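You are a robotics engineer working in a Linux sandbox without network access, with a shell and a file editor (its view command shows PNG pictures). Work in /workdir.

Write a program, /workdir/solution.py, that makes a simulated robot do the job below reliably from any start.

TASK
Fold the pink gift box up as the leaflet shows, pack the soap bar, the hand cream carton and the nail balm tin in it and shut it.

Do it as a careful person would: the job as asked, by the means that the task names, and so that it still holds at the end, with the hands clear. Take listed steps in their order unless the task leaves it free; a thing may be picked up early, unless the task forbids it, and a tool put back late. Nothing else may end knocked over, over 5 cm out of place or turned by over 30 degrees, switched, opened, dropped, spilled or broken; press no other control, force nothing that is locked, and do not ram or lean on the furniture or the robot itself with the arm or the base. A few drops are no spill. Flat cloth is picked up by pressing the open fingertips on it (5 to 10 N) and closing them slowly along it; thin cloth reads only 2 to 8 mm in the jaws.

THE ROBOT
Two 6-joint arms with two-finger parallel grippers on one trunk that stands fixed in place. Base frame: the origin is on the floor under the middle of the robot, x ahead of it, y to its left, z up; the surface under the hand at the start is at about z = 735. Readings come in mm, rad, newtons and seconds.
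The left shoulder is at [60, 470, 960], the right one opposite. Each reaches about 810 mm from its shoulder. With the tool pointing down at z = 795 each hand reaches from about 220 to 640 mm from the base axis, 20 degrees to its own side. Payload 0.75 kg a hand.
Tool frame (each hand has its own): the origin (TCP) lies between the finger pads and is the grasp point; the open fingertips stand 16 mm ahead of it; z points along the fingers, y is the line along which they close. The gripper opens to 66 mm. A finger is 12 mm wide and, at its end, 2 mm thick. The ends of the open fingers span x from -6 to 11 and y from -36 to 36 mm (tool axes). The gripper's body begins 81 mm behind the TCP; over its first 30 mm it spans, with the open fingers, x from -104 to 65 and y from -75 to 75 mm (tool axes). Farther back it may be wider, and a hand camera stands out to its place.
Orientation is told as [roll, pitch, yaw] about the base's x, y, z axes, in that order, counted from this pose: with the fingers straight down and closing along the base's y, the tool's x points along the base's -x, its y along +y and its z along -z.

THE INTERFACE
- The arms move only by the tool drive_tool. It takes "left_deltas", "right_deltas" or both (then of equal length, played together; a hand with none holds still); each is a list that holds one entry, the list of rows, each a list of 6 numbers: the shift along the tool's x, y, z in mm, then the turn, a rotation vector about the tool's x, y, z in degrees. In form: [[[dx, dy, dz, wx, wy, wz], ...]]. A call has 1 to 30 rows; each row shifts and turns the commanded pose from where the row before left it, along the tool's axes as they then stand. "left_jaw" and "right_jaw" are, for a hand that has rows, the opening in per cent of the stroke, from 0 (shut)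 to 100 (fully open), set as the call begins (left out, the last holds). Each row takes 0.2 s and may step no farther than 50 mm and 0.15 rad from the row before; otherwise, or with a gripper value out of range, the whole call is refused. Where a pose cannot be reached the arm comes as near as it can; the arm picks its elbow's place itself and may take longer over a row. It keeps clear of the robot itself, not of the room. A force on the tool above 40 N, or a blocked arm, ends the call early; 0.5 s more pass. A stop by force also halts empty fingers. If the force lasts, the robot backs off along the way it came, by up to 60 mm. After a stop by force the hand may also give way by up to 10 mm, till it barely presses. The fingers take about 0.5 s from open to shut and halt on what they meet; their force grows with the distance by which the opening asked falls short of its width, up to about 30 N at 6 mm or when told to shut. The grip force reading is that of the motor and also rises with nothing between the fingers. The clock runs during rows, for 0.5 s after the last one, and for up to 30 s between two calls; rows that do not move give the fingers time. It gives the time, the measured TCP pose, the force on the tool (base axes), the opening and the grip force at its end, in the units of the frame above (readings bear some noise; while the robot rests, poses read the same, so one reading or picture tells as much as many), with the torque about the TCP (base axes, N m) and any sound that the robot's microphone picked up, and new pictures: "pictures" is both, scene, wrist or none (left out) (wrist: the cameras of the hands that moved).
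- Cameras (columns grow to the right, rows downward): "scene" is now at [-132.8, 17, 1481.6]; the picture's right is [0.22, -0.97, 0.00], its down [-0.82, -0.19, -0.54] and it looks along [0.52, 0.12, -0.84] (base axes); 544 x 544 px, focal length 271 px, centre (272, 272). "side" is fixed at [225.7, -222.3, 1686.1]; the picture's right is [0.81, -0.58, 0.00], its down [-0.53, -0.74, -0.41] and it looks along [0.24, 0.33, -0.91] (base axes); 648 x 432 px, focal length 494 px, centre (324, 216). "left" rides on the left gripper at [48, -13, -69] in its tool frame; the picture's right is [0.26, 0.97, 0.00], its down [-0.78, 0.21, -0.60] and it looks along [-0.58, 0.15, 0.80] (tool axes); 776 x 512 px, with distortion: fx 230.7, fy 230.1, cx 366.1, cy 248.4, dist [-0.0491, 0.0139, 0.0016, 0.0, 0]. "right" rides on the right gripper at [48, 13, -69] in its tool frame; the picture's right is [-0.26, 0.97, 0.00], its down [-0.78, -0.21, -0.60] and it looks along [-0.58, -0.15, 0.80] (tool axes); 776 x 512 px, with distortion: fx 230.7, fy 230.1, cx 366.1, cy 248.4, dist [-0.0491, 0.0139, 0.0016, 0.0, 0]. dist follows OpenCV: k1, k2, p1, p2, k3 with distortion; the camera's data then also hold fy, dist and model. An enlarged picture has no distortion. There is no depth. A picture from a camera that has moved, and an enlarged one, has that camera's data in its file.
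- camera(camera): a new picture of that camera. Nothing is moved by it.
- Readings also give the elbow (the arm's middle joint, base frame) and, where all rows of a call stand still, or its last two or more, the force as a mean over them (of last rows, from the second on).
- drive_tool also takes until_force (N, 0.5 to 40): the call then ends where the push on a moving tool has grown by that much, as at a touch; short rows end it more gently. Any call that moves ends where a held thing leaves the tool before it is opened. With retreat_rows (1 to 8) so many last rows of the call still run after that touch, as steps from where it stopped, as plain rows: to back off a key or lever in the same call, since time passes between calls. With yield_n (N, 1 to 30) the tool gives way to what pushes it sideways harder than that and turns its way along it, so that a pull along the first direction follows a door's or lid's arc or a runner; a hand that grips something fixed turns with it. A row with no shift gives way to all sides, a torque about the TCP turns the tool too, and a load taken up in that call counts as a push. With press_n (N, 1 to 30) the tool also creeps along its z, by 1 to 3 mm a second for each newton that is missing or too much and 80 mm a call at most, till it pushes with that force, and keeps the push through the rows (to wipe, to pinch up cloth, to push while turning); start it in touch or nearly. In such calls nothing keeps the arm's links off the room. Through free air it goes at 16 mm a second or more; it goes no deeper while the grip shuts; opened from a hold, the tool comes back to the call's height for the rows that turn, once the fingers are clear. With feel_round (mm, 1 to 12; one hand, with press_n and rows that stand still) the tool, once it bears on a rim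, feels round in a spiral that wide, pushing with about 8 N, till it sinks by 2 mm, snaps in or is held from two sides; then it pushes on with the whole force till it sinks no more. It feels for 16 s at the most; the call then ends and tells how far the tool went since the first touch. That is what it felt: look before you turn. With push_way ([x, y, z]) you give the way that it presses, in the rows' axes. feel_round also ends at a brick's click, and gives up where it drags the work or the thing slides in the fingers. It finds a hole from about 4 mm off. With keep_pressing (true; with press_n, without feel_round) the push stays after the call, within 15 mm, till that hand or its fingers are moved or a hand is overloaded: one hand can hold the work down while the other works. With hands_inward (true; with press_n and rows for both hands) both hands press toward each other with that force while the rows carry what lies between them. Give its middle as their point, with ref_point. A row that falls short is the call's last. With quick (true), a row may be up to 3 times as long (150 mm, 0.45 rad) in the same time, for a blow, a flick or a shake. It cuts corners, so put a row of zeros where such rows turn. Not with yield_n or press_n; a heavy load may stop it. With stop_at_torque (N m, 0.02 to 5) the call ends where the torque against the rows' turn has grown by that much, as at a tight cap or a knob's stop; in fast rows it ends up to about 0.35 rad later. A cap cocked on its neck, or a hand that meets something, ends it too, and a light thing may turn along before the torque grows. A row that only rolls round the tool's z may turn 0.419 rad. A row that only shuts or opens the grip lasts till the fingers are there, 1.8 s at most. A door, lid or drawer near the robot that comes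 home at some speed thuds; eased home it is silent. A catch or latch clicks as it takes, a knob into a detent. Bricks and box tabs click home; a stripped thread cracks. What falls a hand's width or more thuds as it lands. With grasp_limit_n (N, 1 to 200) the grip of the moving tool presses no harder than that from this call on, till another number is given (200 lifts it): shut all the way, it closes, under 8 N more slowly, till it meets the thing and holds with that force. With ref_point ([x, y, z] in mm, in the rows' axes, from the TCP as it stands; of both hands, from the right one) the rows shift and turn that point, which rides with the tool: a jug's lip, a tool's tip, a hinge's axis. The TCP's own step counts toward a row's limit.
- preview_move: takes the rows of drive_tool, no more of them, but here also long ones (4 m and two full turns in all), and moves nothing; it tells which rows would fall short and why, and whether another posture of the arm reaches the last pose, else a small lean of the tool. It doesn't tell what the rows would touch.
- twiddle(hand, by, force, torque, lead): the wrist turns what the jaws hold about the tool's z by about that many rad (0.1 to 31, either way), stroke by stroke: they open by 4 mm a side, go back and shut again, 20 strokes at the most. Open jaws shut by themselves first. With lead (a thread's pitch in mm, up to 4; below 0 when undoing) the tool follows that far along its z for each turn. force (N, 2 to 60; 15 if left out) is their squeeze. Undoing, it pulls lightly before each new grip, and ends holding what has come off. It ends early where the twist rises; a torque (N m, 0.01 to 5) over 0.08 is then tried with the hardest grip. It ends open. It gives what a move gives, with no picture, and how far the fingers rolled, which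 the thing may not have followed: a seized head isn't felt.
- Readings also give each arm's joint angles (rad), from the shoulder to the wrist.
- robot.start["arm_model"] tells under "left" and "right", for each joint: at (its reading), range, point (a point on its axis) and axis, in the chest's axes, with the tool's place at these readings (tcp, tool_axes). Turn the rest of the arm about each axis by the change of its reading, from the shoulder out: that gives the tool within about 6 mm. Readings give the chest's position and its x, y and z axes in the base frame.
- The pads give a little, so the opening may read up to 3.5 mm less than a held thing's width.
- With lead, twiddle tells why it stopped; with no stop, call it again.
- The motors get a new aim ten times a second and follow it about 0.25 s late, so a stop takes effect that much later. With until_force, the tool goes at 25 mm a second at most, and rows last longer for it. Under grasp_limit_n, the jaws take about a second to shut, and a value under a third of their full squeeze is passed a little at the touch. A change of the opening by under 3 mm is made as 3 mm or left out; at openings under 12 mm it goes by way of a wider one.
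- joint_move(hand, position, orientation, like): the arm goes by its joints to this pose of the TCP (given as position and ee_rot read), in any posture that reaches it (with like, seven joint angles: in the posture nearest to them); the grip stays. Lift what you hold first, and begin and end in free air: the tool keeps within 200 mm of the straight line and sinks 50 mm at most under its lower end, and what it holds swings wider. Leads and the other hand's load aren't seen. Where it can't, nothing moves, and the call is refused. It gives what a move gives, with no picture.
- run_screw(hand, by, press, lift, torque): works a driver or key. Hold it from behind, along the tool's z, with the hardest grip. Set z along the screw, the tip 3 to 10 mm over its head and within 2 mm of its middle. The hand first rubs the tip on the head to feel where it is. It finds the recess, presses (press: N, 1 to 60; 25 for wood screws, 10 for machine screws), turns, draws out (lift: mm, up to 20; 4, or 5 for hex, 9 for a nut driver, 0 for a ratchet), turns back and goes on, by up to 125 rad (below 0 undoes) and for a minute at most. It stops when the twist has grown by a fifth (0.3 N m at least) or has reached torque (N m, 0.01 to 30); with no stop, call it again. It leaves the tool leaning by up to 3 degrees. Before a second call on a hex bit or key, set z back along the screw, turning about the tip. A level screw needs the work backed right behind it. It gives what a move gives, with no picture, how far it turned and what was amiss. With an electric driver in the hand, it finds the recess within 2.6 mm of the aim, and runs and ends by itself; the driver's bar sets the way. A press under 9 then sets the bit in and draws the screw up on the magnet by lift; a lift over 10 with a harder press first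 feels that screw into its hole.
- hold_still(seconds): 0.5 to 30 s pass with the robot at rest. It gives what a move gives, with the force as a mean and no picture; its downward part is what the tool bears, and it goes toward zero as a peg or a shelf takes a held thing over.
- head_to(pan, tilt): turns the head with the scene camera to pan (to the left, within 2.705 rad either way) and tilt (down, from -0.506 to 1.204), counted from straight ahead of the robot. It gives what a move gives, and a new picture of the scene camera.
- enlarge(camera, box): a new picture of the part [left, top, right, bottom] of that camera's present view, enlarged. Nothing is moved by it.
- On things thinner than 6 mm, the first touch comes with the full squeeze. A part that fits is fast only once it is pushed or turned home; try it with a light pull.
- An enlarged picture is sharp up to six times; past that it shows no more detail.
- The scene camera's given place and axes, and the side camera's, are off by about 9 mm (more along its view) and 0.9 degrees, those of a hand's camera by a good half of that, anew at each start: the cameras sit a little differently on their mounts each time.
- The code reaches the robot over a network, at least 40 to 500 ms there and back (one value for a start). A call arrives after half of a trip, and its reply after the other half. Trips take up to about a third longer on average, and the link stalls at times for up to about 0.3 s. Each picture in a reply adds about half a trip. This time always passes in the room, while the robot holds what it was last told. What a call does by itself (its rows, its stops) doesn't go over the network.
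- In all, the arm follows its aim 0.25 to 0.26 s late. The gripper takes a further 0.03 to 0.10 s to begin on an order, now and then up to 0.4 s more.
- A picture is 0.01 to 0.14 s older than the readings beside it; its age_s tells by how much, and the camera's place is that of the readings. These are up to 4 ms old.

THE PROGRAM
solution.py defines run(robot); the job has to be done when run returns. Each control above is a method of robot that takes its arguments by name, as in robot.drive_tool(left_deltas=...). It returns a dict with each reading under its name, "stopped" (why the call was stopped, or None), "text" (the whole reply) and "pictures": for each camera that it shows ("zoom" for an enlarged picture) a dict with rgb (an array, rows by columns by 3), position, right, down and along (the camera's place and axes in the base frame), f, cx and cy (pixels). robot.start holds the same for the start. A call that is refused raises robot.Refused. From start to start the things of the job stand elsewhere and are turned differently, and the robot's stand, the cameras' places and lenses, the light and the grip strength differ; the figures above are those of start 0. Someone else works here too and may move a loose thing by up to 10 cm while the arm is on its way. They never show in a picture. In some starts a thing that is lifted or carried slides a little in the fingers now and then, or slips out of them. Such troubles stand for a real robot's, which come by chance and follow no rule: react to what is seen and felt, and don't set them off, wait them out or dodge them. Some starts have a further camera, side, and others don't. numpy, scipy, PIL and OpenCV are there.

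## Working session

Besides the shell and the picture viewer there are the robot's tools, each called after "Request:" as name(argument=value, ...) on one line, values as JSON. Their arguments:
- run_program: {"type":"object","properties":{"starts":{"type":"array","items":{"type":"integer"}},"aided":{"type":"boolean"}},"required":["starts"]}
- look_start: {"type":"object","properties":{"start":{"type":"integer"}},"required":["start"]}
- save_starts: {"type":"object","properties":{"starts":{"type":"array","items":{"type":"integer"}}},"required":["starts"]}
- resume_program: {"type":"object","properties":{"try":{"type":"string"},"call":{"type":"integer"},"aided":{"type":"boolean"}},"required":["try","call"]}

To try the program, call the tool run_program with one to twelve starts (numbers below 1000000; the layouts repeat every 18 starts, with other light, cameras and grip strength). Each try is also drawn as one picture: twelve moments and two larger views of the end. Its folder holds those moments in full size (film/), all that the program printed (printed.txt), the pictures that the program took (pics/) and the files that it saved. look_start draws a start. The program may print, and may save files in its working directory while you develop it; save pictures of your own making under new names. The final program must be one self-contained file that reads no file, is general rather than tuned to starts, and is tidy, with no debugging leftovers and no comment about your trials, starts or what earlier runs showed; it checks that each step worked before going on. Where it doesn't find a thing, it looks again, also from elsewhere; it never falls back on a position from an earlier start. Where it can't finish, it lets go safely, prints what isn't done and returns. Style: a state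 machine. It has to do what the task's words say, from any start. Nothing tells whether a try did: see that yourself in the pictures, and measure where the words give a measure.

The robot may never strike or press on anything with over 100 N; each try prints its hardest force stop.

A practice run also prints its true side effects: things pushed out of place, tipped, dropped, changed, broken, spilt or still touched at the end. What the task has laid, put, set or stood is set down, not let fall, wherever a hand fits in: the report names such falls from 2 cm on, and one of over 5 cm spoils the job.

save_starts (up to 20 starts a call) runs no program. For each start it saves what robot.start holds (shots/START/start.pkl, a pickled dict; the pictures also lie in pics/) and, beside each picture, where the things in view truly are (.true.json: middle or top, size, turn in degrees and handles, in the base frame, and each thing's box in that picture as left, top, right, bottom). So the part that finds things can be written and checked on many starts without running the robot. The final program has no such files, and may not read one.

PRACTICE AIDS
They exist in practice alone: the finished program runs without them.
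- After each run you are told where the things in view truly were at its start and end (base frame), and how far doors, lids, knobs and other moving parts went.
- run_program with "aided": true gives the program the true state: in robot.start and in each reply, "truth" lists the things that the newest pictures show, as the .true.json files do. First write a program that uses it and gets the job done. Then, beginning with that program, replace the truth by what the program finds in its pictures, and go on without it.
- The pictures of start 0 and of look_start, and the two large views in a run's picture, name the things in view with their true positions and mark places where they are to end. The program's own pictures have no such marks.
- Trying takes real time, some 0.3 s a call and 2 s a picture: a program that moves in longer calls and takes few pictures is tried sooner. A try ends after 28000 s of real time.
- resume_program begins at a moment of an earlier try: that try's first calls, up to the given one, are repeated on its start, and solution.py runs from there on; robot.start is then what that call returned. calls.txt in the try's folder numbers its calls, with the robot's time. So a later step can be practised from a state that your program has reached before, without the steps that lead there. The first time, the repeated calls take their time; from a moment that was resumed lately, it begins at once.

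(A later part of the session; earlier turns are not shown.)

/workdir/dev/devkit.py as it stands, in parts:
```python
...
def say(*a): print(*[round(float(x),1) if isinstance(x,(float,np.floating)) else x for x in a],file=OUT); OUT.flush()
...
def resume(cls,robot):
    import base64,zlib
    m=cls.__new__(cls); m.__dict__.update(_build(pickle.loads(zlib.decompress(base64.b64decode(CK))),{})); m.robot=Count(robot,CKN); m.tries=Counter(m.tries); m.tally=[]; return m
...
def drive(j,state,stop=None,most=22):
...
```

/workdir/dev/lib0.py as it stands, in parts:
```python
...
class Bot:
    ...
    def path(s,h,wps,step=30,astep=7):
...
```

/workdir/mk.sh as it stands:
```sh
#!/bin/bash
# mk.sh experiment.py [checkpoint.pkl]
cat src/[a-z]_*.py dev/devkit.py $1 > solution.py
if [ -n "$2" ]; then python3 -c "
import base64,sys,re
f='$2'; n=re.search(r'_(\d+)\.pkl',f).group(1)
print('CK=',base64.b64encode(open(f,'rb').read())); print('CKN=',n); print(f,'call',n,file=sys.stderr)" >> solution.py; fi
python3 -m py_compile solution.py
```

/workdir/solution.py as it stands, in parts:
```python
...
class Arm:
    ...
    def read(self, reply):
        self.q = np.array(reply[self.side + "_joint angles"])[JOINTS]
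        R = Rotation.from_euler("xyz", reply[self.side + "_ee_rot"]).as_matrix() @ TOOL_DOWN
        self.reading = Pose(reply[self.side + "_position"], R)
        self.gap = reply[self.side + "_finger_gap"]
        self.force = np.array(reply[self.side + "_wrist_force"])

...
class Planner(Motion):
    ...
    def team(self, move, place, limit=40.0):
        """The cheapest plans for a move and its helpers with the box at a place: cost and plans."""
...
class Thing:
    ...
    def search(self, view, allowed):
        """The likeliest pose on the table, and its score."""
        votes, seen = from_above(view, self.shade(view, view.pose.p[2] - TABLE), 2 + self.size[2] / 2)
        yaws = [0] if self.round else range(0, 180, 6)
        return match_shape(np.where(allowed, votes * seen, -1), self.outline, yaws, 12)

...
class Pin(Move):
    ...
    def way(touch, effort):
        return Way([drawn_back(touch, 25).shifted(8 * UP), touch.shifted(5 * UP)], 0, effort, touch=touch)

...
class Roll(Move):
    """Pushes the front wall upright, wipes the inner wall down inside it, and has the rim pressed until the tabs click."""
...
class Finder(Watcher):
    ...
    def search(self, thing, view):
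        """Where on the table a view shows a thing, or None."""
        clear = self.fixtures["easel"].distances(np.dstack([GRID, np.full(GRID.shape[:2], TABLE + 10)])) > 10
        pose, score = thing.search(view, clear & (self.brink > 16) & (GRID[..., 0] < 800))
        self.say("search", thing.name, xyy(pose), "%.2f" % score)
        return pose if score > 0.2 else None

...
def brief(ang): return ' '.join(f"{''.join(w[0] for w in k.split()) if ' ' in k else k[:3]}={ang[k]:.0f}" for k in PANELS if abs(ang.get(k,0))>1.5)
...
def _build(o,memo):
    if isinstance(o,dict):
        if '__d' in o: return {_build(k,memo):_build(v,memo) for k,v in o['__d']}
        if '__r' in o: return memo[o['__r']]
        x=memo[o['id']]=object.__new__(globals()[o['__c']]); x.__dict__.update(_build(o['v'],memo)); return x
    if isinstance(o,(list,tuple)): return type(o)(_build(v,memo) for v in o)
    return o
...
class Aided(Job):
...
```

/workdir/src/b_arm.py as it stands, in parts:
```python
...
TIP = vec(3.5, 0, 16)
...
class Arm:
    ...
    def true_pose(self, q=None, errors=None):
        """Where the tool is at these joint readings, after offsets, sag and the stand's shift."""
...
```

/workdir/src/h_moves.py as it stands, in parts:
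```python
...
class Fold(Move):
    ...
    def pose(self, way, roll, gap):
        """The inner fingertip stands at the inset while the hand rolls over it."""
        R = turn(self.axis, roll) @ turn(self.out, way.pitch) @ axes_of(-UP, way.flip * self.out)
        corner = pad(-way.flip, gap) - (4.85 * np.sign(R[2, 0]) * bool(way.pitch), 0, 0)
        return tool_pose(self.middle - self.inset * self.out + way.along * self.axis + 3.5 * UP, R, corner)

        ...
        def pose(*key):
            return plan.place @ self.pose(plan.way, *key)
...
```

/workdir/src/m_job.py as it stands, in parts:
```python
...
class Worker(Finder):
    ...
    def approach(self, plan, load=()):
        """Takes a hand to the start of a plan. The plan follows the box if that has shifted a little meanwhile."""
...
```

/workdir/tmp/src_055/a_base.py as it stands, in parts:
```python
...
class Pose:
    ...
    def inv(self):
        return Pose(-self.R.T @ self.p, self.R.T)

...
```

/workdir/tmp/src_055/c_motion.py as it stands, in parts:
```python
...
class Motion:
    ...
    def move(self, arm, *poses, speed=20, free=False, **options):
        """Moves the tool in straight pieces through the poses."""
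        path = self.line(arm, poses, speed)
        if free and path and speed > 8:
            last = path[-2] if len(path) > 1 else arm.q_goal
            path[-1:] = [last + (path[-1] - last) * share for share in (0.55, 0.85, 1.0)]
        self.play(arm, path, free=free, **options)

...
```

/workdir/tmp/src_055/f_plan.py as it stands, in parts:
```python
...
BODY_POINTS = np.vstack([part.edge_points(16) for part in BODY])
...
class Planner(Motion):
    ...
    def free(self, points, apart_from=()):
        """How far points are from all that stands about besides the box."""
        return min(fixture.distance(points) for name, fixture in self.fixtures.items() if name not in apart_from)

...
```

```bash
cd /workdir; cat lg.sh; for s in 43 44 49 56; do echo == $s; grep -E "stroke|FORCE|HALT|TROUBLE|jammed|fold the|move the|-> moved|END" runs/062_start$s/out.txt | grep -v costs | cut -c1-110; done
```

```text
#!/bin/bash
# lg.sh start [run]   (F=pattern: print from the first line that matches)
d=$(ls -d /workdir/runs/${2:-*}_start$1 | tail -1)
sed -n "/${F:-.}/,\$p" $d/out.txt | grep -v "^cal\|^\[\|^station\|costs [0-6]\.\|^ *[~^]*$\|^tray\|^clamped \(0.[6-9]\|1.[0-6]\)\| top gap\|File\|^ *self\.\|^ *if \|^ *try" | sed -E "s/'//g;"'s/ +/ /g; s/cpu=[0-9]+ //; s/ t=[0-9]+//; s/\[ /[/g; s/ \]/]/g; s/ \[\]//; s/ \{\}//; s/array//g; s/\(the readings.*//; s/; the commanded.*//; s/(along|pitch|flip): //g; s/ the / /g; s/([0-9])\.([], ])/\1\2/g; s/[(),]//g; s/(fro|rim|inn|lfe|lbe|rfe|rbe)=(8[5-9]|9[0-2]) ?//g; s/(lef|rig)=(89|90) ?//g; s/-> moved/->/; s/\| err \[-?0[.0-9]* -?0[.0-9]* -?0[.0-5]*\] ?/|/; s/hold box down/pin/' | awk '/^stroke/{printf "%s%s/%s ",(p?"":"strokes(" $2 ") "),$4,$5;p=1;next}{p=0;print}' | cut -c1-${W:-190}
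== 43
  -> moved [ 0.3  0.3 -0. ] 0.96  | err [ 0.3  0.3 -0. ] 
   50 t=96 cpu=21 fold the right left 2.4 {'along': 0, 'pitch': 24, 'flip': 1} [109   4   6] [0.  0.4]
stroke 10.4 0 61.9 61.0
stroke 10.4 19.2 57.4 51.8
stroke 10.4 34 50.2 47.9
stroke 10.4 34 50.2 47.3
stroke 10.4 34 50.2 43.7
HALT 95 stopped in row 21 (left hand): the held thing left the tool; the commanded pose is now the measured on
stroke 10.4 34 50.2 41.4
  -> moved [-15.3   1.5  -1.4] 0.96  | err [0.5 0.6 0. ] 
   116 t=239 cpu=23 fold the right left 2.8 {'along': 0, 'pitch': 24, 'flip': 1} [91  4  6] [0.  0.4]
  -> moved [-5.1  1.2 -0.1] 0.92 rig=85 | err [0.6 0.4 0.1] 
   148 t=298 cpu=26 move the box left 0.0 {} [89  0 37] [-0.1  0. ]
  -> moved [-1.  -1.   0.4] 0.91  | err [0.3 0.1 0. ] 
   158 t=323 cpu=27 fold the left left 0.6 {'along': 0, 'pitch': 0, 'flip': 1} [-110    0    4] [-0.  0.]
stroke 8.0 0 59.5 60.5
stroke 8.0 18.2 55.3 56.8
stroke 8.0 29.7 50.1 44.2
stroke 8.0 34 47.7 35.3
  -> moved [ 5.2 -1.2 -0.8] 0.83 lef=50 | err [ 0.1 -0.1  0. ] 
   208 t=424 cpu=30 fold the left left 0.3 {'along': 0, 'pitch': 0, 'flip': 1} [-91   0   4] [-0.  0.]
  -> moved [ 3.9 -0.3  0.1] 0.92 lef=86 | err [-0.1 -0.1 -0. ] 
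END 239 480.9 33.0
== 44
  -> moved [-0.   0.2  0. ] 0.93  | err [-0.   0.2  0. ] 
   50 t=100 cpu=21 fold the left left 0.8 {'along': 0, 'pitch': 12, 'flip': 1} [-110   -5    5] [-0.  -0.2]
stroke 6.5 0 58.0 56.4
stroke 6.5 17.6 54.0 53.6
stroke 6.5 28.6 49.1 49.7
FORCE 78 left [-7.6  6.8 30.7]
stroke 6.5 34 46.2 46.7
stroke 6.5 34 46.2 43.8
stroke 6.5 34 46.2 42.0
HALT 101 stopped in row 12 (left hand): the held thing left the tool; the commanded pose is now the measured o
  -> moved [ 3.   0.3 -1.4] 0.85  | err [-0.4  0.1 -0.1] 
   114 t=240 cpu=23 fold the left left 0.7 {'along': 0, 'pitch': 12, 'flip': 1} [-91  -5   5] [-0.  -0.2]
  -> moved [7.2 0.9 0.2] 0.83 lef=86 lbe=-8 | err [-0.1  0.3 -0.1] lfe=8
   144 t=295 cpu=26 move the box left 0.2 {} [-88   0  37] [ 0.1 -0.2]
  -> moved [ 0.6 -1.2  0.3] 0.81 lfe=-7 | err [-1.4  0.1 -0.3] 
   162 t=334 cpu=28 fold the right left 1.1 {'along': 0, 'pitch': -12, 'flip': -1} [110  -5   5] [ 0.  -0.2]
stroke 11.7 0 63.2 64.9
stroke 11.7 19.7 58.4 59.1
stroke 11.7 32.2 52.5 51.7
stroke 11.7 34 51.4 45.4
stroke 11.7 34 51.4 41.6
stroke 11.7 34 51.4 40.6
  -> moved [-17.1   3.6  -2.6] 0.86  | err [-1.3 -0.1 -0.3] 
   226 t=470 cpu=30 fold the right left 1.1 {'along': 0, 'pitch': -12, 'flip': -1} [91 -5  5] [ 0.  -0.2]
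  -> moved [-5.2  0.7 -0.9] 0.86 rig=87 | err [-1.8  0.2 -0.4] rfe=-3
END 258 528.9 33.2
== 49
  -> moved [-0.1  0.1 -0. ] 0.87  | err [-0.1  0.1 -0. ] 
   50 t=98 cpu=21 fold the right left 1.7 {'along': 0, 'pitch': -12, 'flip': -1} [110  -5   5] [ 0.  -0.2]
stroke 10.7 0 62.2 64.6
stroke 10.7 19.3 57.6 62.7
stroke 10.7 31.5 51.9 42.9
stroke 10.7 34 50.4 40.7
stroke 10.7 34 50.4 41.4
stroke 10.7 34 50.4 41.4
  -> moved [-12.8   6.8  -4. ] 0.88 rig=49 | err [0.1 0.6 0.1] 
   119 t=245 cpu=23 fold the right left 1.6 {'along': 0, 'pitch': -12, 'flip': -1} [91 -5  5] [ 0.  -0.2]
  -> moved [-13.7   9.7  -4. ] 0.73 rig=86 rbe=-3 | err [-0.5  0.3  0.1] 
   151 t=306 cpu=25 fold the left left 0.6 {'along': 0, 'pitch': 12, 'flip': 1} [-110   -5    5] [-0.  -0.2]
stroke 8.3 0 59.8 54.3
stroke 8.3 18.4 55.6 52.8
stroke 8.3 29.9 50.4 49.8
stroke 8.3 34 48.1 40.7
stroke 8.3 34 48.1 37.2
stroke 8.3 34 48.1 37.2
  -> moved [ 3.9  4.4 -0.7] 0.78 lef=56 | err [-2.4  0.2 -0.4] lef=5 lfe=4
   220 t=448 cpu=28 move the box left 0.2 {} [90  0 37] [-0.1  0. ]
  -> moved [-0.2  0.9  0.2] 0.96 rfe=-9 | err [-1.4  0.3 -0. ] lef=6
   238 t=492 cpu=30 fold the left left 1.3 {'along': 0, 'pitch': 12, 'flip': 1} [-91  -5   5] [-0.  -0.2]
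  -> moved [9.9 1.4 0.6] 0.92 lef=85 lfe=-9 | err [-1.2  0.4  0. ] 
END 269 550.6 33.5
== 56
  -> moved [ 0.1  0.2 -0. ] 0.77  | err [ 0.1  0.2 -0. ] 
   50 t=91 cpu=22 fold the right right 0.7 {'along': 0, 'pitch': 12, 'flip': -1} [110   5   5] [0.  0.2]
stroke 10.9 0 62.4 63.9
stroke 10.9 19.4 57.8 59.4
stroke 10.9 31.6 52.0 45.9
stroke 10.9 34 50.6 40.2
stroke 10.9 34 50.6 37.2
  -> moved [-4.4 -2.   1.3] 0.87 rig=52 | err [0.1 0.6 0.2] 
   107 t=208 cpu=23 fold the right right 6.1 {'along': 0, 'pitch': 24, 'flip': -1} [91  4  6] [0.  0.4]
  -> moved [-3.8 -1.1 -0.2] 0.87 rig=89 rfe=-11 rbe=-11 | err [-0.7  0.3  0.1] 
   138 t=264 cpu=25 move the box right 0.0 {} [87  0 37] [-0.  0.]
  -> moved [-0.9  0.7 -0.1] 0.84  | err [-0.4 -0.2  0.1] 
   148 t=286 cpu=27 fold the left left 0.5 {'along': 0, 'pitch': -12, 'flip': 1} [-110    5    5] [-0.   0.2]
stroke 8.9 0 60.4 60.6
stroke 8.9 18.6 56.1 60.3
stroke 8.9 30.3 50.8 54.3
stroke 8.9 34 48.7 47.1
stroke 8.9 34 48.7 39.6
stroke 8.9 34 48.7 36.6
  -> moved [ 6.4 -4.1 -2.2] 0.82 lef=51 | err [-0.1  0.1  0.2] 
   214 t=415 cpu=30 fold the left left 5.8 {'along': -30, 'pitch': -12, 'flip': 1} [-91 -25   5] [-0.   0.2]
  -> moved [2.3 0.4 0.1] 0.92 lef=88 lfe=-12 lbe=-11 | err [-0.1  0.1  0.1] 
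END 244 469.8 32.9
```

```bash
cd /workdir && cat tmp/rolls.py; python3 tmp/rolls.py 055 060 | cut -c1-200; cat dev/e3.py; F="roll the front" W=170 ./lg.sh 40 060 | head -40; ls runs/060_start40 | head -80 | tr '\n' ' '
```

```text
import re,sys,glob
for r in sys.argv[1:]:
  for f in sorted(glob.glob(f'/workdir/runs/{r}_start*/out.txt')):
    s=re.search(r'start(\d+)',f).group(1); L=open(f).read().split('\n')
    for i,l in enumerate(L):
        if re.search(r'cpu=\d+ roll the',l):
            c=lambda l:re.sub(r'\s+',' ',re.sub(r'.* (l|r)(?:eft|ight) [\d.]+ \{\}',r'\1',l)).replace('[ ','[').replace(' ]',']').replace('. ',' ').replace('.]',']')
            j=next(k for k in range(i,len(L)) if '-> moved' in L[k]); seg=' '.join(L[i:j]); g=re.search(r'pinched gap (\S+)',seg)
            print(s,c(l),'pin',c(L[i+1]),'gap',g and g[1],'OK' if 'click' in seg else 'FAIL',c(re.search(r'\[.*?\]',L[j])[0]))
36 r [40 -132 60] [-0.3 0] pin l [-65 90 6] [0 0] gap 6.1 OK [3.4 1.1 0]
37 r [40 -131 58] [0 0] pin l [-65 90 6] [0 0] gap 6.0 OK [-0.7 -0.9 -0.8]
39 r [40 -134 59] [-0.3 0] pin l [-65 90 6] [0 0] gap 6.0 OK [3.3 1.9 0.2]
40 r [40 -139 56] [-0.3 0] pin l [-65 90 6] [0 0] gap 8.5 FAIL [-4.6 25.5 2.1]
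40 r [15 -122 63] [-0.5 0] pin l [-65 90 6] [0 0] gap 20.2 FAIL [-1.1 10 0.7]
46 r [40 -138 57] [-0.3 0] pin l [-65 90 6] [0 0] gap 6.0 OK [-1.5 -0.6 -0.3]
51 l [-40 -147 45] [0 0] pin r [75 7 59] [-0.7 0] gap 0.0 FAIL [14.3 31.4 -9.8]
51 l [-40 -134 59] [0 0] pin r [75 7 57] [-0.6 0] gap 0.0 FAIL [2.4 25.8 -9.7]
52 r [40 -137 58] [-0.3 0] pin l [-65 90 6] [0 0] gap 6.2 FAIL [5.4 0.7 -0.8]
52 r [40 -58 12] [-0.3 0] pin l [-30 90 6] [0 0] gap 6.2 OK [-0.6 1.3 0]
56 r [40 -140 56] [-0.3 0] pin l [-65 90 6] [0 0] gap 6.0 OK [1.8 2.9 0.5]
60 r [40 -133 60] [0 0] pin l [-65 90 6] [0 0] gap 6.1 OK [-0.3 -0.1 0]
BIAS=3
def run(robot):
    j=resume(Aided,robot)
    def perform(self,job,plan,pin,press):
        pin.move.perform(job, pin)
        arm, poses = plan.arm, job.approach(plan)
        poses=[p.shifted(BIAS*plan.place.R[:,1]) for p in poses]
        job.move(arm, poses[1], speed=8, free=True)
        flip=np.sign(plan.way.poses[1].R[1,1])
        def pr(i):
            rel=plan.place.inv()@arm.true_pose(); job.robot.camera(camera='left' if arm.side=='right' else 'right'); T=truth_of(job.robot.last)
            a={NAMES[n]:t['now'] for n,t in T.items() if n in NAMES}; b=job.box.bent(a)
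            say(i,rel(TIP+(0,flip*arm.gap/2,0))[1:],rel(TIP+(0,-flip*arm.gap/2,0))[1],[a.get(k) for k in('front','rim','inner')],'edge',b.frame('inner')((0,-167.1,0))[1:],'top',b.frame('front')((0,-111.5,0))[1],job.carton.pose.R.T@arm.force)
        for i,(pose, gap) in enumerate(zip(poses[2:], plan.way.gaps[2:])):
            job.move(arm, pose, speed=7, jaw=gap, rest=0); pr(i+2)
        job.move(arm, jaw=0, rest=3, grasp_limit_n=FULL_GRIP); job.probe(arm,'pinched')
        raise RuntimeError
    Roll.perform=perform
    try: drive(j,j.fold_front_wall)
    except Exception: say(traceback.format_exc()[-100:])
 433 roll front wall in right 0.6 [40 -139 56] [-0.3 0]
 433 pin left 0.0 [-65 90 6] [0 0]
 433 pin left 1.1 [-70 -56 60] [0.2 -0.1]
 pinched gap 8.5 F [0.6 1 10.3]
 -> [-4.6 25.5 2.1] 0.91 rim=65 |
 470 roll front wall in right 3.1 [15 -122 63] [-0.5 0]
 470 pin left 0.0 [-65 90 6] [0 0]
 470 pin left 0.6 [-70 -56 60] [0.2 -0.1]
 pinched gap 20.2 F [4.4 -8.3 16.6]
TROUBLE 492 front wall isnt between jaws
 -> [-1.1 10 0.7] 0.89 fro=38 rim=74 lfe=93 |lfe=6
Traceback most recent call last:
 statetrouble=stateNone
RuntimeError: too many tries
calls.txt ck_fold_ears_270.pkl ck_fold_ears_292.pkl ck_fold_ears_302.pkl ck_fold_ears_324.pkl ck_fold_ears_347.pkl ck_fold_ears_357.pkl ck_fold_ears_379.pkl ck_fold_front_wall_379.pkl ck_fold_front_wall_389.pkl ck_fold_front_wall_402.pkl ck_fold_front_wall_433.pkl ck_fold_front_wall_470.pkl ck_fold_side_walls_100.pkl ck_fold_side_walls_130.pkl ck_fold_side_walls_148.pkl ck_fold_side_walls_210.pkl ck_fold_side_walls_238.pkl ck_fold_side_walls_270.pkl ck_fold_side_walls_50.pkl film film.png hover_0052.pkl hover_0102.pkl hover_0132.pkl hover_0137.pkl hover_0150.pkl hover_0212.pkl hover_0240.pkl hover_0272.pkl hover_0278.pkl hover_0294.pkl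 hover_0304.pkl hover_0310.pkl hover_0326.pkl hover_0333.pkl hover_0349.pkl hover_0359.pkl hover_0365.pkl hover_0381.pkl hover_0392.pkl hover_0404.pkl hover_0413.pkl hover_0435.pkl hover_0440.pkl hover_0472.pkl hover_0477.pkl look_0050.pkl look_0099.pkl look_0129.pkl look_0147.pkl look_0209.pkl look_0237.pkl look_0269.pkl look_0291.pkl look_0301.pkl look_0323.pkl look_0346.pkl look_0356.pkl look_0378.pkl look_0388.pkl look_0401.pkl look_0432.pkl look_0469.pkl look_0499.pkl out.txt pics printed.txt solution.py 
```

```bash
cd /workdir && sed -i 's/^BIAS=3/BIAS=0/' dev/e3.py && python3 - <<'E'
import sys
sys.path.insert(0,'dev'); from sub import sub
sub('dev/e3.py',"job.carton.pose.R.T@arm.force)\n","job.carton.pose.R.T@arm.force,'box',(job.carton.pose.inv()@job.M)(T['pink gift box']['centre']) if 'pink gift box' in T else 0,'pin',(plan.place.inv()@pin.arm.true_pose())(TIP),pin.arm.force[2])\n")
E
./mk.sh dev/e3.py runs/060_start40/ck_fold_front_wall_433.pkl
```

```text
runs/060_start40/ck_fold_front_wall_433.pkl call 433
```

Request:
resume_program(try="060_start40", call=433, aided=true)

```text
start 40: the program ran to its end; ended at 1087 s after 33 calls; force stops 0; side effects: gift box inner is still touched; gift box back is still touched; picture: runs/063_start40/film.png
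truly, at the start (base frame, mm): pink gift box middle [326.0, 67.0, 736.0], turned -54.0 degrees; soap bar middle [514.0, -48.0, 750.0], turned -150.0 degrees; pink gift box inside top [327.0, 68.0, 737.0], turned -54.0 degrees; hand cream carton middle [452.0, -125.0, 750.0], turned -68.0 degrees; nail balm tin middle [551.0, -129.0, 749.0], turned -156.0 degrees; pink gift box right front ear middle [321.0, -74.0, 736.0], turned to 0.1 degrees (shut 90.0, open 0.0); gift goods tray middle [500.0, -103.0, 741.0], turned -156.0 degrees; pink gift box right side middle [391.0, -24.0, 736.0], turned to -0.1 degrees (shut 90.0, open 0.0); pink gift box back wall middle [396.0, 117.0, 736.0], turned to -0.0 degrees (shut 90.0, open 0.0); pink gift box left side middle [261.0, 158.0, 736.0], turned to 0.0 degrees (shut 90.0, open 0.0); pink gift box left back ear middle [330.0, 208.0, 736.0], turned to 0.0 degrees (shut 90.0, open 0.0); pink gift box front wall middle [256.0, 17.0, 736.0], turned to -0.0 degrees (shut 90.0, open 0.0); pink gift box right back ear middle [460.0, 26.0, 736.0], turned to 0.0 degrees (shut 90.0, open 0.0); pink gift box left front ear middle [191.0, 108.0, 736.0], turned to 0.0 degrees (shut 90.0, open 0.0); pink gift box lid middle [462.0, 165.0, 736.0], turned to 0.0 degrees (shut 90.0, open 0.0); pink gift box wall top middle [233.0, 1.0, 736.0], turned to 0.0 degrees (shut 90.0, open 0.0)
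truly, at the end (base frame, mm): pink gift box middle [391.0, 77.0, 736.0], turned -60.0 degrees; soap bar middle [511.0, -52.0, 749.0], turned -147.0 degrees; pink gift box inside top [392.0, 77.0, 737.0], turned -60.0 degrees; hand cream carton middle [453.0, -132.0, 749.0], turned -65.0 degrees; nail balm tin middle [552.0, -132.0, 748.0], turned -153.0 degrees; pink gift box left back ear middle [412.0, 158.0, 763.0], turned to 86.8 degrees (shut 90.0, open 0.0); pink gift box right front ear middle [386.0, 2.0, 762.0], turned to 122.7 degrees (shut 90.0, open 0.0); pink gift box inner wall middle [335.0, 44.0, 785.0], turned to 10.6 degrees (shut 90.0, open 0.0); pink gift box back wall middle [465.0, 120.0, 736.0], turned to -0.0 degrees (shut 90.0, open 0.0); pink gift box wall top middle [312.0, 31.0, 777.0], turned to 103.8 degrees (shut 90.0, open 0.0); pink gift box front wall middle [325.0, 38.0, 756.0], turned to 49.6 degrees (shut 90.0, open 0.0); pink gift box right side middle [434.0, 2.0, 762.0], turned to 88.3 degrees (shut 90.0, open 0.0); pink gift box left lid wing middle [487.0, 251.0, 736.0], turned to 0.3 degrees (shut 90.0, open 0.0); pink gift box left side middle [347.0, 152.0, 762.0], turned to 88.2 degrees (shut 90.0, open 0.0); pink gift box lid middle [535.0, 162.0, 736.0], turned to 0.0 degrees (shut 90.0, open 0.0); pink gift box right back ear middle [471.0, 55.0, 763.0], turned to 87.5 degrees (shut 90.0, open 0.0)
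truly, parts that move: pink gift box right front ear turns from 90 (shut) to 0 (open) degrees: 0.1 at the start, -12.3 to 148.1 on the way, 122.7 at the end; pink gift box right side turns from 90 (shut) to 0 (open) degrees: -0.1 at the start, -0.1 to 146.8 on the way, 88.3 at the end; pink gift box back wall turns from 90 (shut) to 0 (open) degrees: -0 at the start, -3.2 to 0.8 on the way, -0 at the end; pink gift box left side turns from 90 (shut) to 0 (open) degrees: 0 at the start, 0 to 150.5 on the way, 88.2 at the end; pink gift box left back ear turns from 90 (shut) to 0 (open) degrees: 0 at the start, -29.7 to 146.8 on the way, 86.8 at the end; pink gift box front wall turns from 90 (shut) to 0 (open) degrees: -0 at the start, -1.5 to 70.7 on the way, 49.6 at the end; pink gift box right back ear turns from 90 (shut) to 0 (open) degrees: 0 at the start, -12.6 to 147.8 on the way, 87.5 at the end; pink gift box left front ear turns from 90 (shut) to 0 (open) degrees: 0 at the start, -29.8 to 146.5 on the way, 85.4 at the end
```

```bash
cd /workdir; d=$(ls -d runs/*_start40 | tail -1); echo $d; cat $d/out.txt | sed -E 's/ +/ /g' | cut -c1-200
```

```text
runs/063_start40
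roll the front wall in costs 1.5
 433 t=0 cpu=2 roll the front wall in right 0.6 {} [ 40 -139 56] [-0.3 0. ]
 433 t=0 cpu=2 hold the box down left 0.0 {} [-65 90 6] [0. 0.]
 433 t=0 cpu=2 hold the box down left 1.1 {} [-70 -56 60] [ 0.2 -0.1]
2 [-103.7 92.6] -103.7 [41.1, 42.9, 1.5] edge [-103.2 90.4] top -98.7 [ 1.9 -3.3 0.1] box [ 0.5 -0.3 1. ] pin [-64.9 88.5 2.6] 18.8
3 [-60.5 99.5] -73.4 [60.7, 53.5, 3.1] edge [-59.7 95.6] top -84.9 [ 1.7 -4.8 0.4] box [ 0.5 -0.3 2. ] pin [-64.9 88.5 2.6] 18.3
4 [-40.2 98.2] -64.0 [57.3, 53.7, 3.3] edge [-65. 95.3] top -87.6 [ 2.1 -5.2 -0.4] box [ 0.5 -0.3 1. ] pin [-64.9 88.5 2.6] 18.3
5 [-28.7 90.8] -63.6 [54.1, 61.5, 4.9] edge [-62.1 91. ] top -90.0 [ 2.5 -4.5 0.6] box [ 0.5 -0.3 1. ] pin [-64.9 88.5 2.6] 18.7
6 [-22.3 86.2] -67.4 [51.3, 63.7, 5.7] edge [-64. 89.4] top -92.0 [ 0.1 -0.2 1.9] box [ 0.5 -0.3 1. ] pin [-64.9 88.5 2.6] 17.5
7 [-17.9 81.1] -70.9 [49.7, 65.3, 5.9] edge [-65. 88.3] top -93.1 [0.4 0.8 2.8] box [ 0.5 -0.3 1. ] pin [-64.9 88.5 2.6] 18.9
8 [-17.5 71.4] -70.6 [49.4, 73.5, 7.4] edge [-57.9 83. ] top -93.3 [ 2.1 -4.2 2. ] box [ 0.5 -0.3 1. ] pin [-64.8 88.2 2.6] 18.6
9 [-14.1 61.1] -62.4 [48.9, 94.6, 8.7] edge [-44.9 66.5] top -93.7 [ 2.1 -5.4 2.2] box [ 0.5 -0.3 1. ] pin [-64.8 88.2 2.6] 17.5
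10 [-14.2 56.6] -57.2 [52.7, 102.8, 8.7] edge [-37.8 57.9] top -91.0 [ 5.9 -8.8 11.5] box [ 0.5 -0.3 1. ] pin [-65.2 88.1 1.7] 16.1
11 [-17.5 57.5] -49.7 [58.0, 102.0, 8.4] edge [-32.8 56.7] top -87.1 [ 6. -6.3 22.9] box [0.2 1. 1. ] pin [-66.2 90.6 1.7] 17.5
12 [-23.3 57.1] -46.1 [60.0, 102.1, 7.8] edge [-30.9 56.2] top -85.5 [ 1.5 -1.2 12.5] box [-0.6 3.8 1. ] pin [-66.5 91.5 1.6] 19.8
13 [-27.7 59.1] -39.1 [55.3, 103.8, 7.9] edge [-35.1 56.6] top -89.1 [-0.8 5.5 10.4] box [-0.6 3.8 1. ] pin [-66.1 91.6 2.6] 20.7
 pinched gap 0.0 F [ 0.3 1.3 12.7]
~~~~~^^^^^^^^^^^^^^
 File "solution.py", line 2501, in perform
 raise RuntimeError
RuntimeError
```

```bash
cd /workdir && tail -32 runs/063_start40/calls.txt | cut -c1-260; cat src/f_plan.py
```

```text
435 1052.6 s enlarge
436 1054.6 s drive_tool
437 1056.2 s drive_tool
438 1057.7 s drive_tool
439 1063.5 s drive_tool
440 1063.7 s enlarge
441 1065.9 s drive_tool
442 1067.7 s drive_tool
443 1067.9 s camera
444 1069.9 s drive_tool
445 1070.2 s camera
446 1071.6 s drive_tool
447 1071.8 s camera
448 1073.1 s drive_tool
449 1073.3 s camera
450 1074.4 s drive_tool
451 1074.6 s camera
452 1076.2 s drive_tool
453 1076.4 s camera
454 1077.7 s drive_tool
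455 1077.9 s camera
456 1079.1 s drive_tool
457 1079.4 s camera
458 1080.6 s drive_tool
459 1080.8 s camera
460 1082.1 s drive_tool
461 1082.3 s camera
462 1083.4 s drive_tool
463 1083.6 s camera
464 1085.2 s drive_tool
465 1085.4 s camera
466 1087.2 s drive_tool


# ---------------------------------------------------------------- clearance and the choice of postures

class Solid:
    """A convex body."""

    def __init__(self, corners):
        self.corners = np.array(corners, float)
        self.planes = np.unique(ConvexHull(self.corners).equations.round(5), axis=0)

    def distances(self, points):
        return (points @ self.planes[:, :3].T + self.planes[:, 3]).max(-1)

    def distance(self, points):
        return self.distances(points).min(initial=FAR)

    def edge_points(self, step):
        on = np.abs(self.corners @ self.planes[:, :3].T + self.planes[:, 3]) < 0.02
        return np.vstack([np.linspace(a, b, 2 + int(np.linalg.norm(b - a) / step))
                          for i, a in enumerate(self.corners) for j, b in enumerate(self.corners[:i])
                          if (on[i] & on[j]).sum() > 1])


def block(xs, ys, zs):
    return Solid([(x, y, z) for x in xs for y in ys for z in zs])


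FAR = 60.0
FINGER = Solid(np.vstack([finger_corners(1, 0, 65), finger_corners(1, 0, 65)[4:] - (0, 0, 32)]))
BODY = [block((-32, 32), (-76, 76), (-125, -80)), block((-38, 38), (-38, 38), (-235, -80)),
        block((25, 66), (-30, 30), (-105, -62)), block((-118, -30), (-33, 33), (-142, -88))]
BODY_POINTS = np.vstack([part.edge_points(16) for part in BODY])
FINGER_POINTS = FINGER.edge_points(10)
DECK, DECK_FRONT = 843.0, 190.0
PLATFORM = block((-400, DECK_FRONT), (-620, 620), (DECK - 60, DECK))
FOREARM = 38.0
BALLS = np.array([(3, 1, 6, 12), (3, 4, -16, 18), (0, 10, -44, 26), (3, -1, 6, 12), (3, -4, -16, 18), (0, -10, -44, 26),
                  (0, 52, -100, 34), (0, -52, -100, 34), (0, 0, -100, 44), (45, 0, -84, 35), (-55, 0, -115, 38),
                  (-92, 0, -115, 38), (0, 0, -150, 44), (0, 0, -200, 44)], float)
RADII = np.r_[BALLS[:, 3], [FOREARM] * 6]


def balls(p, R, gap, elbow):
    """The middles of the balls that cover a hand and its forearm, for one pose or for many."""
    spread = np.sign(BALLS[:, 1]) * (np.arange(len(BALLS)) < 6) * np.asarray(gap, float)[..., None] / 2
    hand = p[..., None, :] + (BALLS[:, :3] + spread[..., None] * vec(0, 1, 0)) @ R.swapaxes(-1, -2)
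    wrist = hand[..., -1:, :]
    return np.concatenate([hand, wrist + (elbow[..., None, :] - wrist) * np.linspace(1 / 6, 1, 6)[:, None]], -2)


def apart(one, other):
    """The room between two arms, each given by one or more sets of balls."""
    gaps = cdist(one.reshape(-1, 3), other.reshape(-1, 3)) - np.resize(RADII, other.size // 3)
    return (gaps.min(1) - np.resize(RADII, one.size // 3)).min()


@lru_cache(None)
def hand_points(gap):
    finger = FINGER_POINTS + (0, gap / 2, 0)
    return np.vstack([finger, finger * (1, -1, 1), BODY_POINTS])


def hand_distance(pose, gap, points, fingers=True):
    """How far points are from the hand's body and, if asked, from its fingers."""
    local = (points - pose.p) @ pose.R
    local[:, 1] = np.abs(local[:, 1])
    local = local[(np.abs(local - (-25, 0, -110)) < (125, 105, 155)).all(1)]
    distance = min(part.distance(local) for part in BODY)
    return min(distance, FINGER.distance(local - (0, gap / 2, 0))) if fingers else distance


class Stage:
    """A moment of a move: all points that the hand's body has to miss, and those that its fingers have to miss too."""

    def __init__(self, everything, shunned=None):
        self.everything = everything
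        self.shunned = everything if shunned is None else shunned

    @classmethod
    def of(cls, carton, touch=()):
        return cls(carton.points(), carton.points([name for name in PANELS if name not in touch]))

    def room(self, pose, gap):
        return min(hand_distance(pose, gap, self.shunned) * 2 - 2, hand_distance(pose, gap, self.everything, False) - 4)


def swept(moments):
    """Of the box's points at several moments, those that move."""
    return np.array(moments)[:, np.ptp(moments, axis=0).max(1) > 1].reshape(-1, 3)


class Way:
    """One way to do a move: for each stage a tool pose in the box frame and a gap of the jaws."""

    def __init__(self, poses, gaps, effort=0.0, **details):
        self.poses, self.gaps, self.effort = poses, np.broadcast_to(gaps, len(poses)), effort
        self.__dict__.update(details)


class Move:
    """Something for a hand to do. Helpers are moves of the other hand, each with the stages it goes along with."""

    def __init__(self, what, ways, stages, helpers=(), sides=SIDES):
        self.what, self.ways, self.stages, self.helpers, self.sides = what, ways, stages, helpers, sides
        self.p = np.array([[pose.p for pose in way.poses] for way in ways])
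        self.R = np.array([[pose.R for pose in way.poses] for way in ways])
        self.gaps, self.efforts = np.array([way.gaps for way in ways]), np.array([way.effort for way in ways])
        self.swept = swept([stage.everything for stage in stages])
        self.meets, self.rooms, self.in_sight = (), {}, True

    def room(self, way):
        """A way's least spare room from the box and the table; the fingers may come closer than the rest."""
        if way not in self.rooms:
            self.rooms[way] = min(min(pose(BODY_POINTS)[:, 2].min() - 6, stage.room(pose, gap))
                                  for pose, gap, stage in zip(way.poses, way.gaps, self.stages))
        return self.rooms[way]


class Plan:
    """A way of a move, taken by one arm with the box at a given place."""

    def __init__(self, arm, move, way, place, path, elbows, cost):
        self.arm, self.move, self.way, self.place, self.path, self.elbows, self.cost = arm, move, way, place, path, elbows, cost
        self.tightness = None

    @property
    def poses(self):
        return [self.place @ pose for pose in self.way.poses]

    @cached_property
    def bulk(self):
        poses = self.poses
        return balls(np.array([pose.p for pose in poses]), np.array([pose.R for pose in poses]), self.way.gaps, self.elbows)


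class Planner(Motion):
    """Picks postures that reach well and keep clear, and travels between them."""

    def __init__(self, robot):
        super().__init__(robot)
        self.carton = None
        self.fixtures = {"platform": PLATFORM}

    @property
    def box(self):
        """The carton in its own frame."""
        return self.carton.at(Pose())

    def other(self, arm):
        return self.arms["right" if arm.side == "left" else "left"]

    def free(self, points, apart_from=()):
        """How far points are from all that stands about besides the box."""
        return min(fixture.distance(points) for name, fixture in self.fixtures.items() if name not in apart_from)

    def clearance(self, pose, gap, bulk, box_points, meets=()):
        """The hand's and the forearm's spare room from what stands about, and the forearm's from the box."""
        forearm = bulk[-7:]
        return min(self.free(pose(hand_points(round(gap))), meets) - 4, self.free(forearm) - FOREARM + 5,
                   cdist(forearm, box_points).min(initial=2 * FAR) - FOREARM)

    def bulk(self, arm, q=None, gap=None):
        q = arm.q if q is None else q
        pose = arm.true_pose(q)
        return balls(pose.p, pose.R, arm.gap if gap is None else gap, arm.frames(q)[1][2])

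    @staticmethod
    def reach(move, place, arm):
        """For each way: its cost with that of stretching and of a straight wrist, its joint path and the elbow's."""
        q, span, elbows = arm.postures(place(move.p), place.R @ move.R)
        q = np.unwrap(q, axis=2)
        spare = (np.minimum(q - arm.limits[:, 0], arm.limits[:, 1] - q) * vec(1, 3, 1, 1, 1, 1)).min((2, 3))
        bend = np.abs(q[..., 4]).min(2)
        twist = np.abs(np.diff(q[..., 3], axis=2)).sum(2)
        cost = (np.maximum(0, span.max(1) - 540) / 25) ** 2 + (np.maximum(0, 0.65 - bend) / 0.2) ** 2 + 0.6 * twist \
            + 0.25 * np.abs(q[..., 3]).max(2) ** 2 + 0.5 * (q[..., 0, 4] < 0) + np.maximum(0, 0.4 - spare) * 4
        cost[(spare < 0.1) | (bend < 0.22) | (span.max(1) > 592)] = np.inf
        return cost.min(0) + move.efforts, q[cost.argmin(0), np.arange(len(move.ways))], elbows

    def rank(self, move, place, arm):
        """An arm's plans for a move, cheapest first."""
        costs, paths, elbows = self.reach(move, place, arm)
        return [Plan(arm, move, move.ways[i], place, paths[i], elbows[i], costs[i])
                for i in np.argsort(costs)[:np.isfinite(costs).sum()] if move.rooms.get(move.ways[i], 0) >= 0]

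    def tightness(self, plan):
        """What it costs that a plan passes close to things; no price will do if it meets one."""
        if plan.tightness is None:
            room = plan.move.room(plan.way)
            for i, stage in enumerate(plan.move.stages):
                if room >= 0:
                    pose, box_points = plan.place @ plan.way.poses[i], plan.place(stage.everything[::8])
                    room = min(room, self.clearance(pose, plan.way.gaps[i], plan.bulk[i], box_points, plan.move.meets))
            plan.tightness = np.inf if room < 0 else (max(0, 14 - room) / 7) ** 2
        return plan.tightness

    def best(self, plans, beside, limit=np.inf):
        """The cheapest of ranked plans that keeps clear of everything, the other arm's bulk included: cost and plan."""
        best = None
        for plan in plans:
            if plan.cost >= limit:
                break
            room = apart(plan.bulk, beside) if plan.tightness != np.inf else 0
            cost = plan.cost + (np.inf if room < 8 else (max(0, 40 - room) / 16) ** 2)
            if cost < limit and cost + self.tightness(plan) < limit:
                limit, best = cost + plan.tightness, plan
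        return limit if best else np.inf, best

    def team(self, move, place, limit=40.0):
        """The cheapest plans for a move and its helpers with the box at a place: cost and plans."""
        squeeze = (max(0, 8 - self.free(place(move.swept))) / 2.5) ** 2
        best = []
        for arm in (self.arms[side] for side in move.sides):
            helps = None
            works = (work for work in self.rank(move, place, arm)
                     if squeeze + work.cost < limit and squeeze + work.cost + self.tightness(work) < limit)
            for work in islice(works, 16):
                helps = helps or [self.rank(helper, place, self.other(arm)) for helper, _ in move.helpers]
                cost, plans = squeeze + work.cost + work.tightness, [work]
                for ranked, (_, stages) in zip(helps, move.helpers):
                    extra, plan = self.best(ranked, work.bulk[stages], (limit - cost) / 0.6)
                    cost, plans = cost + 0.6 * extra, plans + [plan]
                if cost < limit:
                    limit, best = cost, plans
        return limit if best else np.inf, best

    def route(self, arm, q, gap=None, load=()):
        """A joint path to a posture, as high as it takes, and the room that it lacks.

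        `load` has a held thing's points in the tool frame."""
        stage = Stage(self.carton.points() if self.carton else np.empty((0, 3)))
        other, widest = self.bulk(self.other(arm)), max(arm.gap, gap or 0)

        def room(q):
            pose, bulk = arm.true_pose(q), self.bulk(arm, q, widest)
            rooms = [self.clearance(pose, widest, bulk, stage.everything[::6]), stage.room(pose, widest),
                     apart(bulk, other) - 5, pose(hand_points(round(widest)))[:, 2].min() - TABLE - 8]
            if len(load):
                rooms += [cdist(pose(load), stage.everything).min() - 8, self.free(pose(load)) - 5]
            return min(rooms)

        def raised(q, height):
            return q - vec(0, height / max(300, np.linalg.norm(arm.frames(q)[0].p - arm.pivots[1])), 0, 0, 0, 0)
        start, best = arm.q_goal, (-np.inf, None)
        wanted = min(25, room(start) - 1, room(q) - 1)
        for first, last in ((0, 0), (40, 40), (0, 90), (90, 0), (90, 90), (160, 60), (60, 160), (160, 160), (250, 250)):
            corners = [start, raised(start, first), raised(q, last), q]
            path = np.vstack([np.linspace(a, b, 2 + int(np.abs((b - a) * JOINT_PACE).max() / 0.06))[1:]
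                              for a, b in zip(corners, corners[1:]) if (a != b).any()] + [q])
            best = max(best, (min(map(room, path)), path), key=lambda way: way[0])
            if best[0] >= wanted:
                break
        return best[1], max(0, min(wanted, 0) - best[0])

    def travel(self, arm, q, gap=None, load=()):
        path, lack = self.route(arm, q, gap, load)
        if lack > 3:
            raise Trouble(f"the {arm.side} hand finds no free way")
        self.glide(arm, path, gap)

    def glide(self, arm, path, gap=None):
        """Follows a joint path, starting and ending gently."""
        path = np.vstack([arm.q_goal, path])
        way = np.r_[0, np.cumsum(np.abs(np.diff(path, axis=0) * JOINT_PACE).max(1) + 1e-9)]
        count = int(way[-1] / 0.085) + 3
        marks = way[-1] * (0.5 - 0.5 * np.cos(np.pi * np.arange(1, count + 1) / count))
        rows = np.stack([np.interp(marks, way, joint) for joint in path.T], 1)
        self.play(arm, rows, np.zeros(3), gap, free=True)

    @staticmethod
    def parked(arm):
        q = arm.postures(vec(330, arm.sign * 420, 1000), TOOL_DOWN)[0][0]
        return np.r_[q[:5], np.clip(arm.q_goal[5], -1.5, 1.5)]

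    def park(self, *arms):
        """Takes hands out of the way and out of the pictures, first the one that has the freer way."""
        busy = [arm for arm in arms if np.abs(self.parked(arm) - arm.q_goal)[:3].max() > 0.1]
        if len(busy) > 1 and self.route(busy[0], self.parked(busy[0]))[1] > self.route(busy[1], self.parked(busy[1]))[1]:
            busy.reverse()
        for arm in busy:
            self.travel(arm, self.parked(arm))
```

View /workdir/runs/063_start40/film.png

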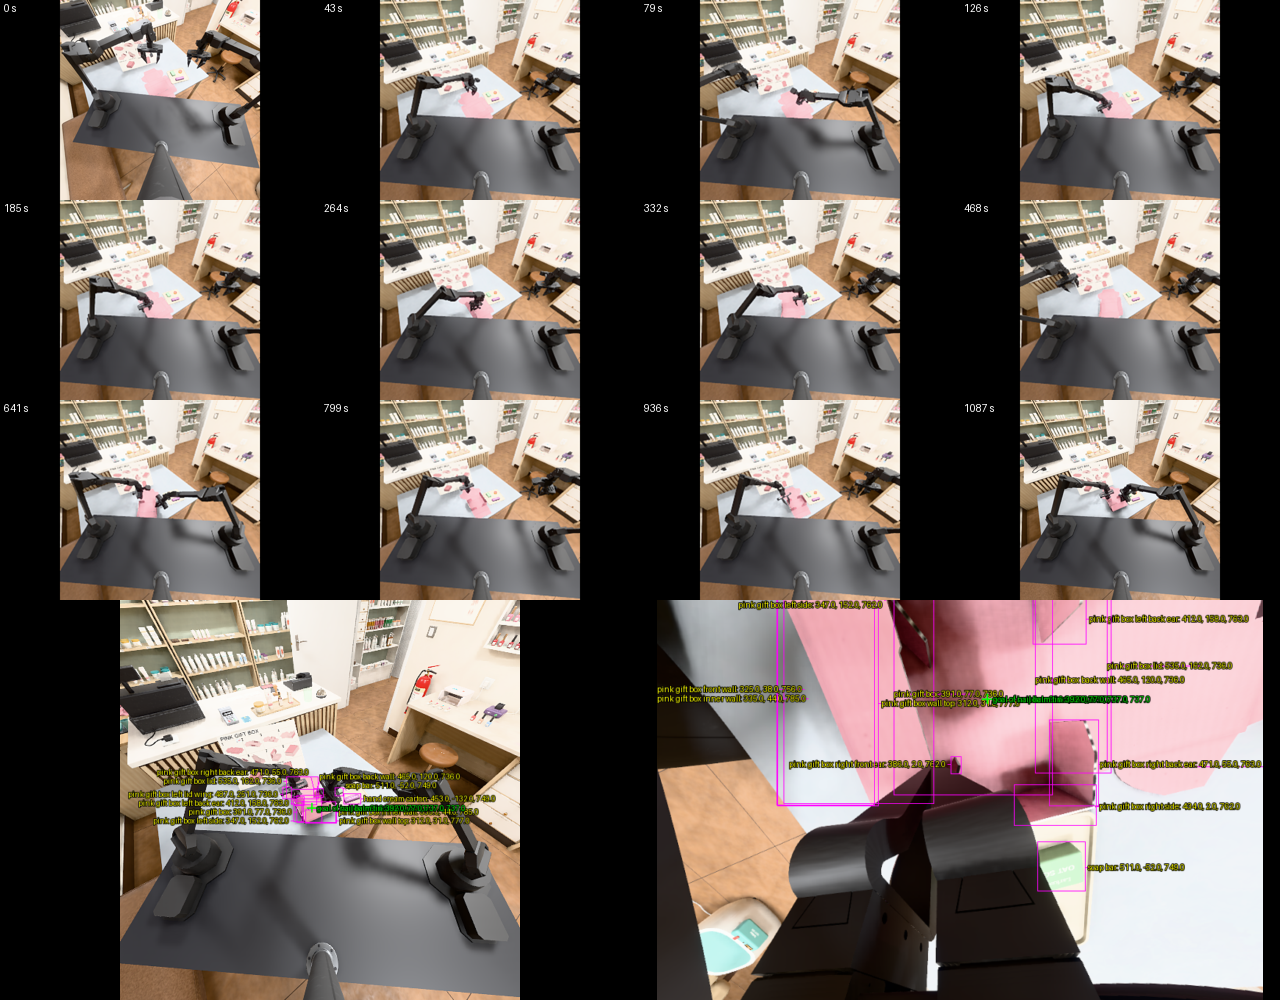

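```bash
cd /workdir && cat > tmp/t1.py <<'E'
import sys,glob,re,zlib,pickle,os
os.chdir('/tmp'); sys.path.insert(0,'/workdir')
import solution as S, numpy as np
from solution import *
def load(f):
    m=Aided.__new__(Aided); m.__dict__.update(S._build(pickle.loads(zlib.decompress(open(f,'rb').read())),{})); return m
if __name__=='__main__':
  for f in sorted(glob.glob('/workdir/runs/060_start40/ck_*.pkl'),key=lambda f:int(re.search(r'_(\d+)\.pkl',f)[1]))[-6:]:
    j=load(f); print(f[-25:],[(a.droop*[1,1,1,57,57,57]) for a in j.arms.values()],brief({k:j.carton.angles[k] for k in('front','rim','inner')}))
  j=load('/workdir/runs/060_start40/ck_fold_front_wall_433.pkl')
  m=Roll(j.box); c,p=j.team(m,j.carton.pose)
  for pose,g in zip(p[0].way.poses,p[0].way.gaps): print(pose(TIP+(0,np.sign(pose.R[1,1])*g/2,0)),g)
E
python3 tmp/t1.py
```

```text
rt40/ck_fold_ears_379.pkl [array([ 1. , -1.1,  4.5,  0.1, -0.2, -0.1]), array([-2.7, -0.7,  1.9, -0.1, -0.3, -0.1])] 
k_fold_front_wall_379.pkl [array([ 1. , -1.1,  4.5,  0.1, -0.2, -0.1]), array([-2.7, -0.7,  1.9, -0.1, -0.3, -0.1])] 
k_fold_front_wall_389.pkl [array([ 1. , -1.1,  4.5,  0.1, -0.2, -0.1]), array([-2.4, -0.3,  3.9, -0. , -0.4, -0.2])] 
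k_fold_front_wall_402.pkl [array([ 1.3, -0.2,  3.6,  0.2, -0.1,  0. ]), array([-2.4, -0.3,  3.9, -0. , -0.4, -0.2])] fro=36
k_fold_front_wall_433.pkl [array([ 1.1, -1.2,  3.8,  0.1,  0. , -0. ]), array([-1.5,  0.8,  1.9, -0.5, -0.5,  0.1])] fro=37 rim=43
k_fold_front_wall_470.pkl [array([ 2.5, -0.7,  3.3,  0.2, -0.3, -0. ]), array([-1.6,  1. , -0.6, -1.1, -0.4,  0.2])] fro=34 rim=65
[  40.  -138.9   85.6] 0
[  40.  -138.9   55.6] 0
[  40.  -110.2   74.4] 0
[ 40.  -67.1  81.4] 13
[ 40.  -47.7  79. ] 24
[ 40.  -36.4  71.4] 35
[ 40.  -31.4  64.9] 45
[ 40.  -27.8  58.7] 53
[ 40.  -25.6  50. ] 53
[ 40.  -23.4  39.3] 48
[ 40.  -26.1  26.7] 42
[ 40.  -34.1  17.5] 31
[ 40.  -43.2  12.4] 20
[ 40.  -53.6  10.8] 8
```

```bash
cd /workdir && cat > dev/e7.py <<'E'
def run(robot):
    j=resume(Aided,robot)
    def perform(self,job,plan,pin,press):
        arm, poses = plan.arm, job.approach(plan)
        say((plan.place.inv()@arm.true_pose())(TIP),arm.droop[:3])
        job.move(arm, poses[1], speed=8, free=True)
        say((plan.place.inv()@arm.true_pose())(TIP),arm.droop[:3], arm.aim.p, arm.reading.p, arm.reading.R)
        say(job.robot.last['text'][:1800]); say([k for k in job.robot.last])
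        say('free',job.free(poses[1](BODY_POINTS)), poses[1].p)
        raise RuntimeError
    Roll.perform=perform
    try: drive(j,j.fold_front_wall)
    except Exception: say(traceback.format_exc()[-100:])
E
./mk.sh dev/e7.py runs/060_start40/ck_fold_front_wall_433.pkl
```

```text
runs/060_start40/ck_fold_front_wall_433.pkl call 433
```

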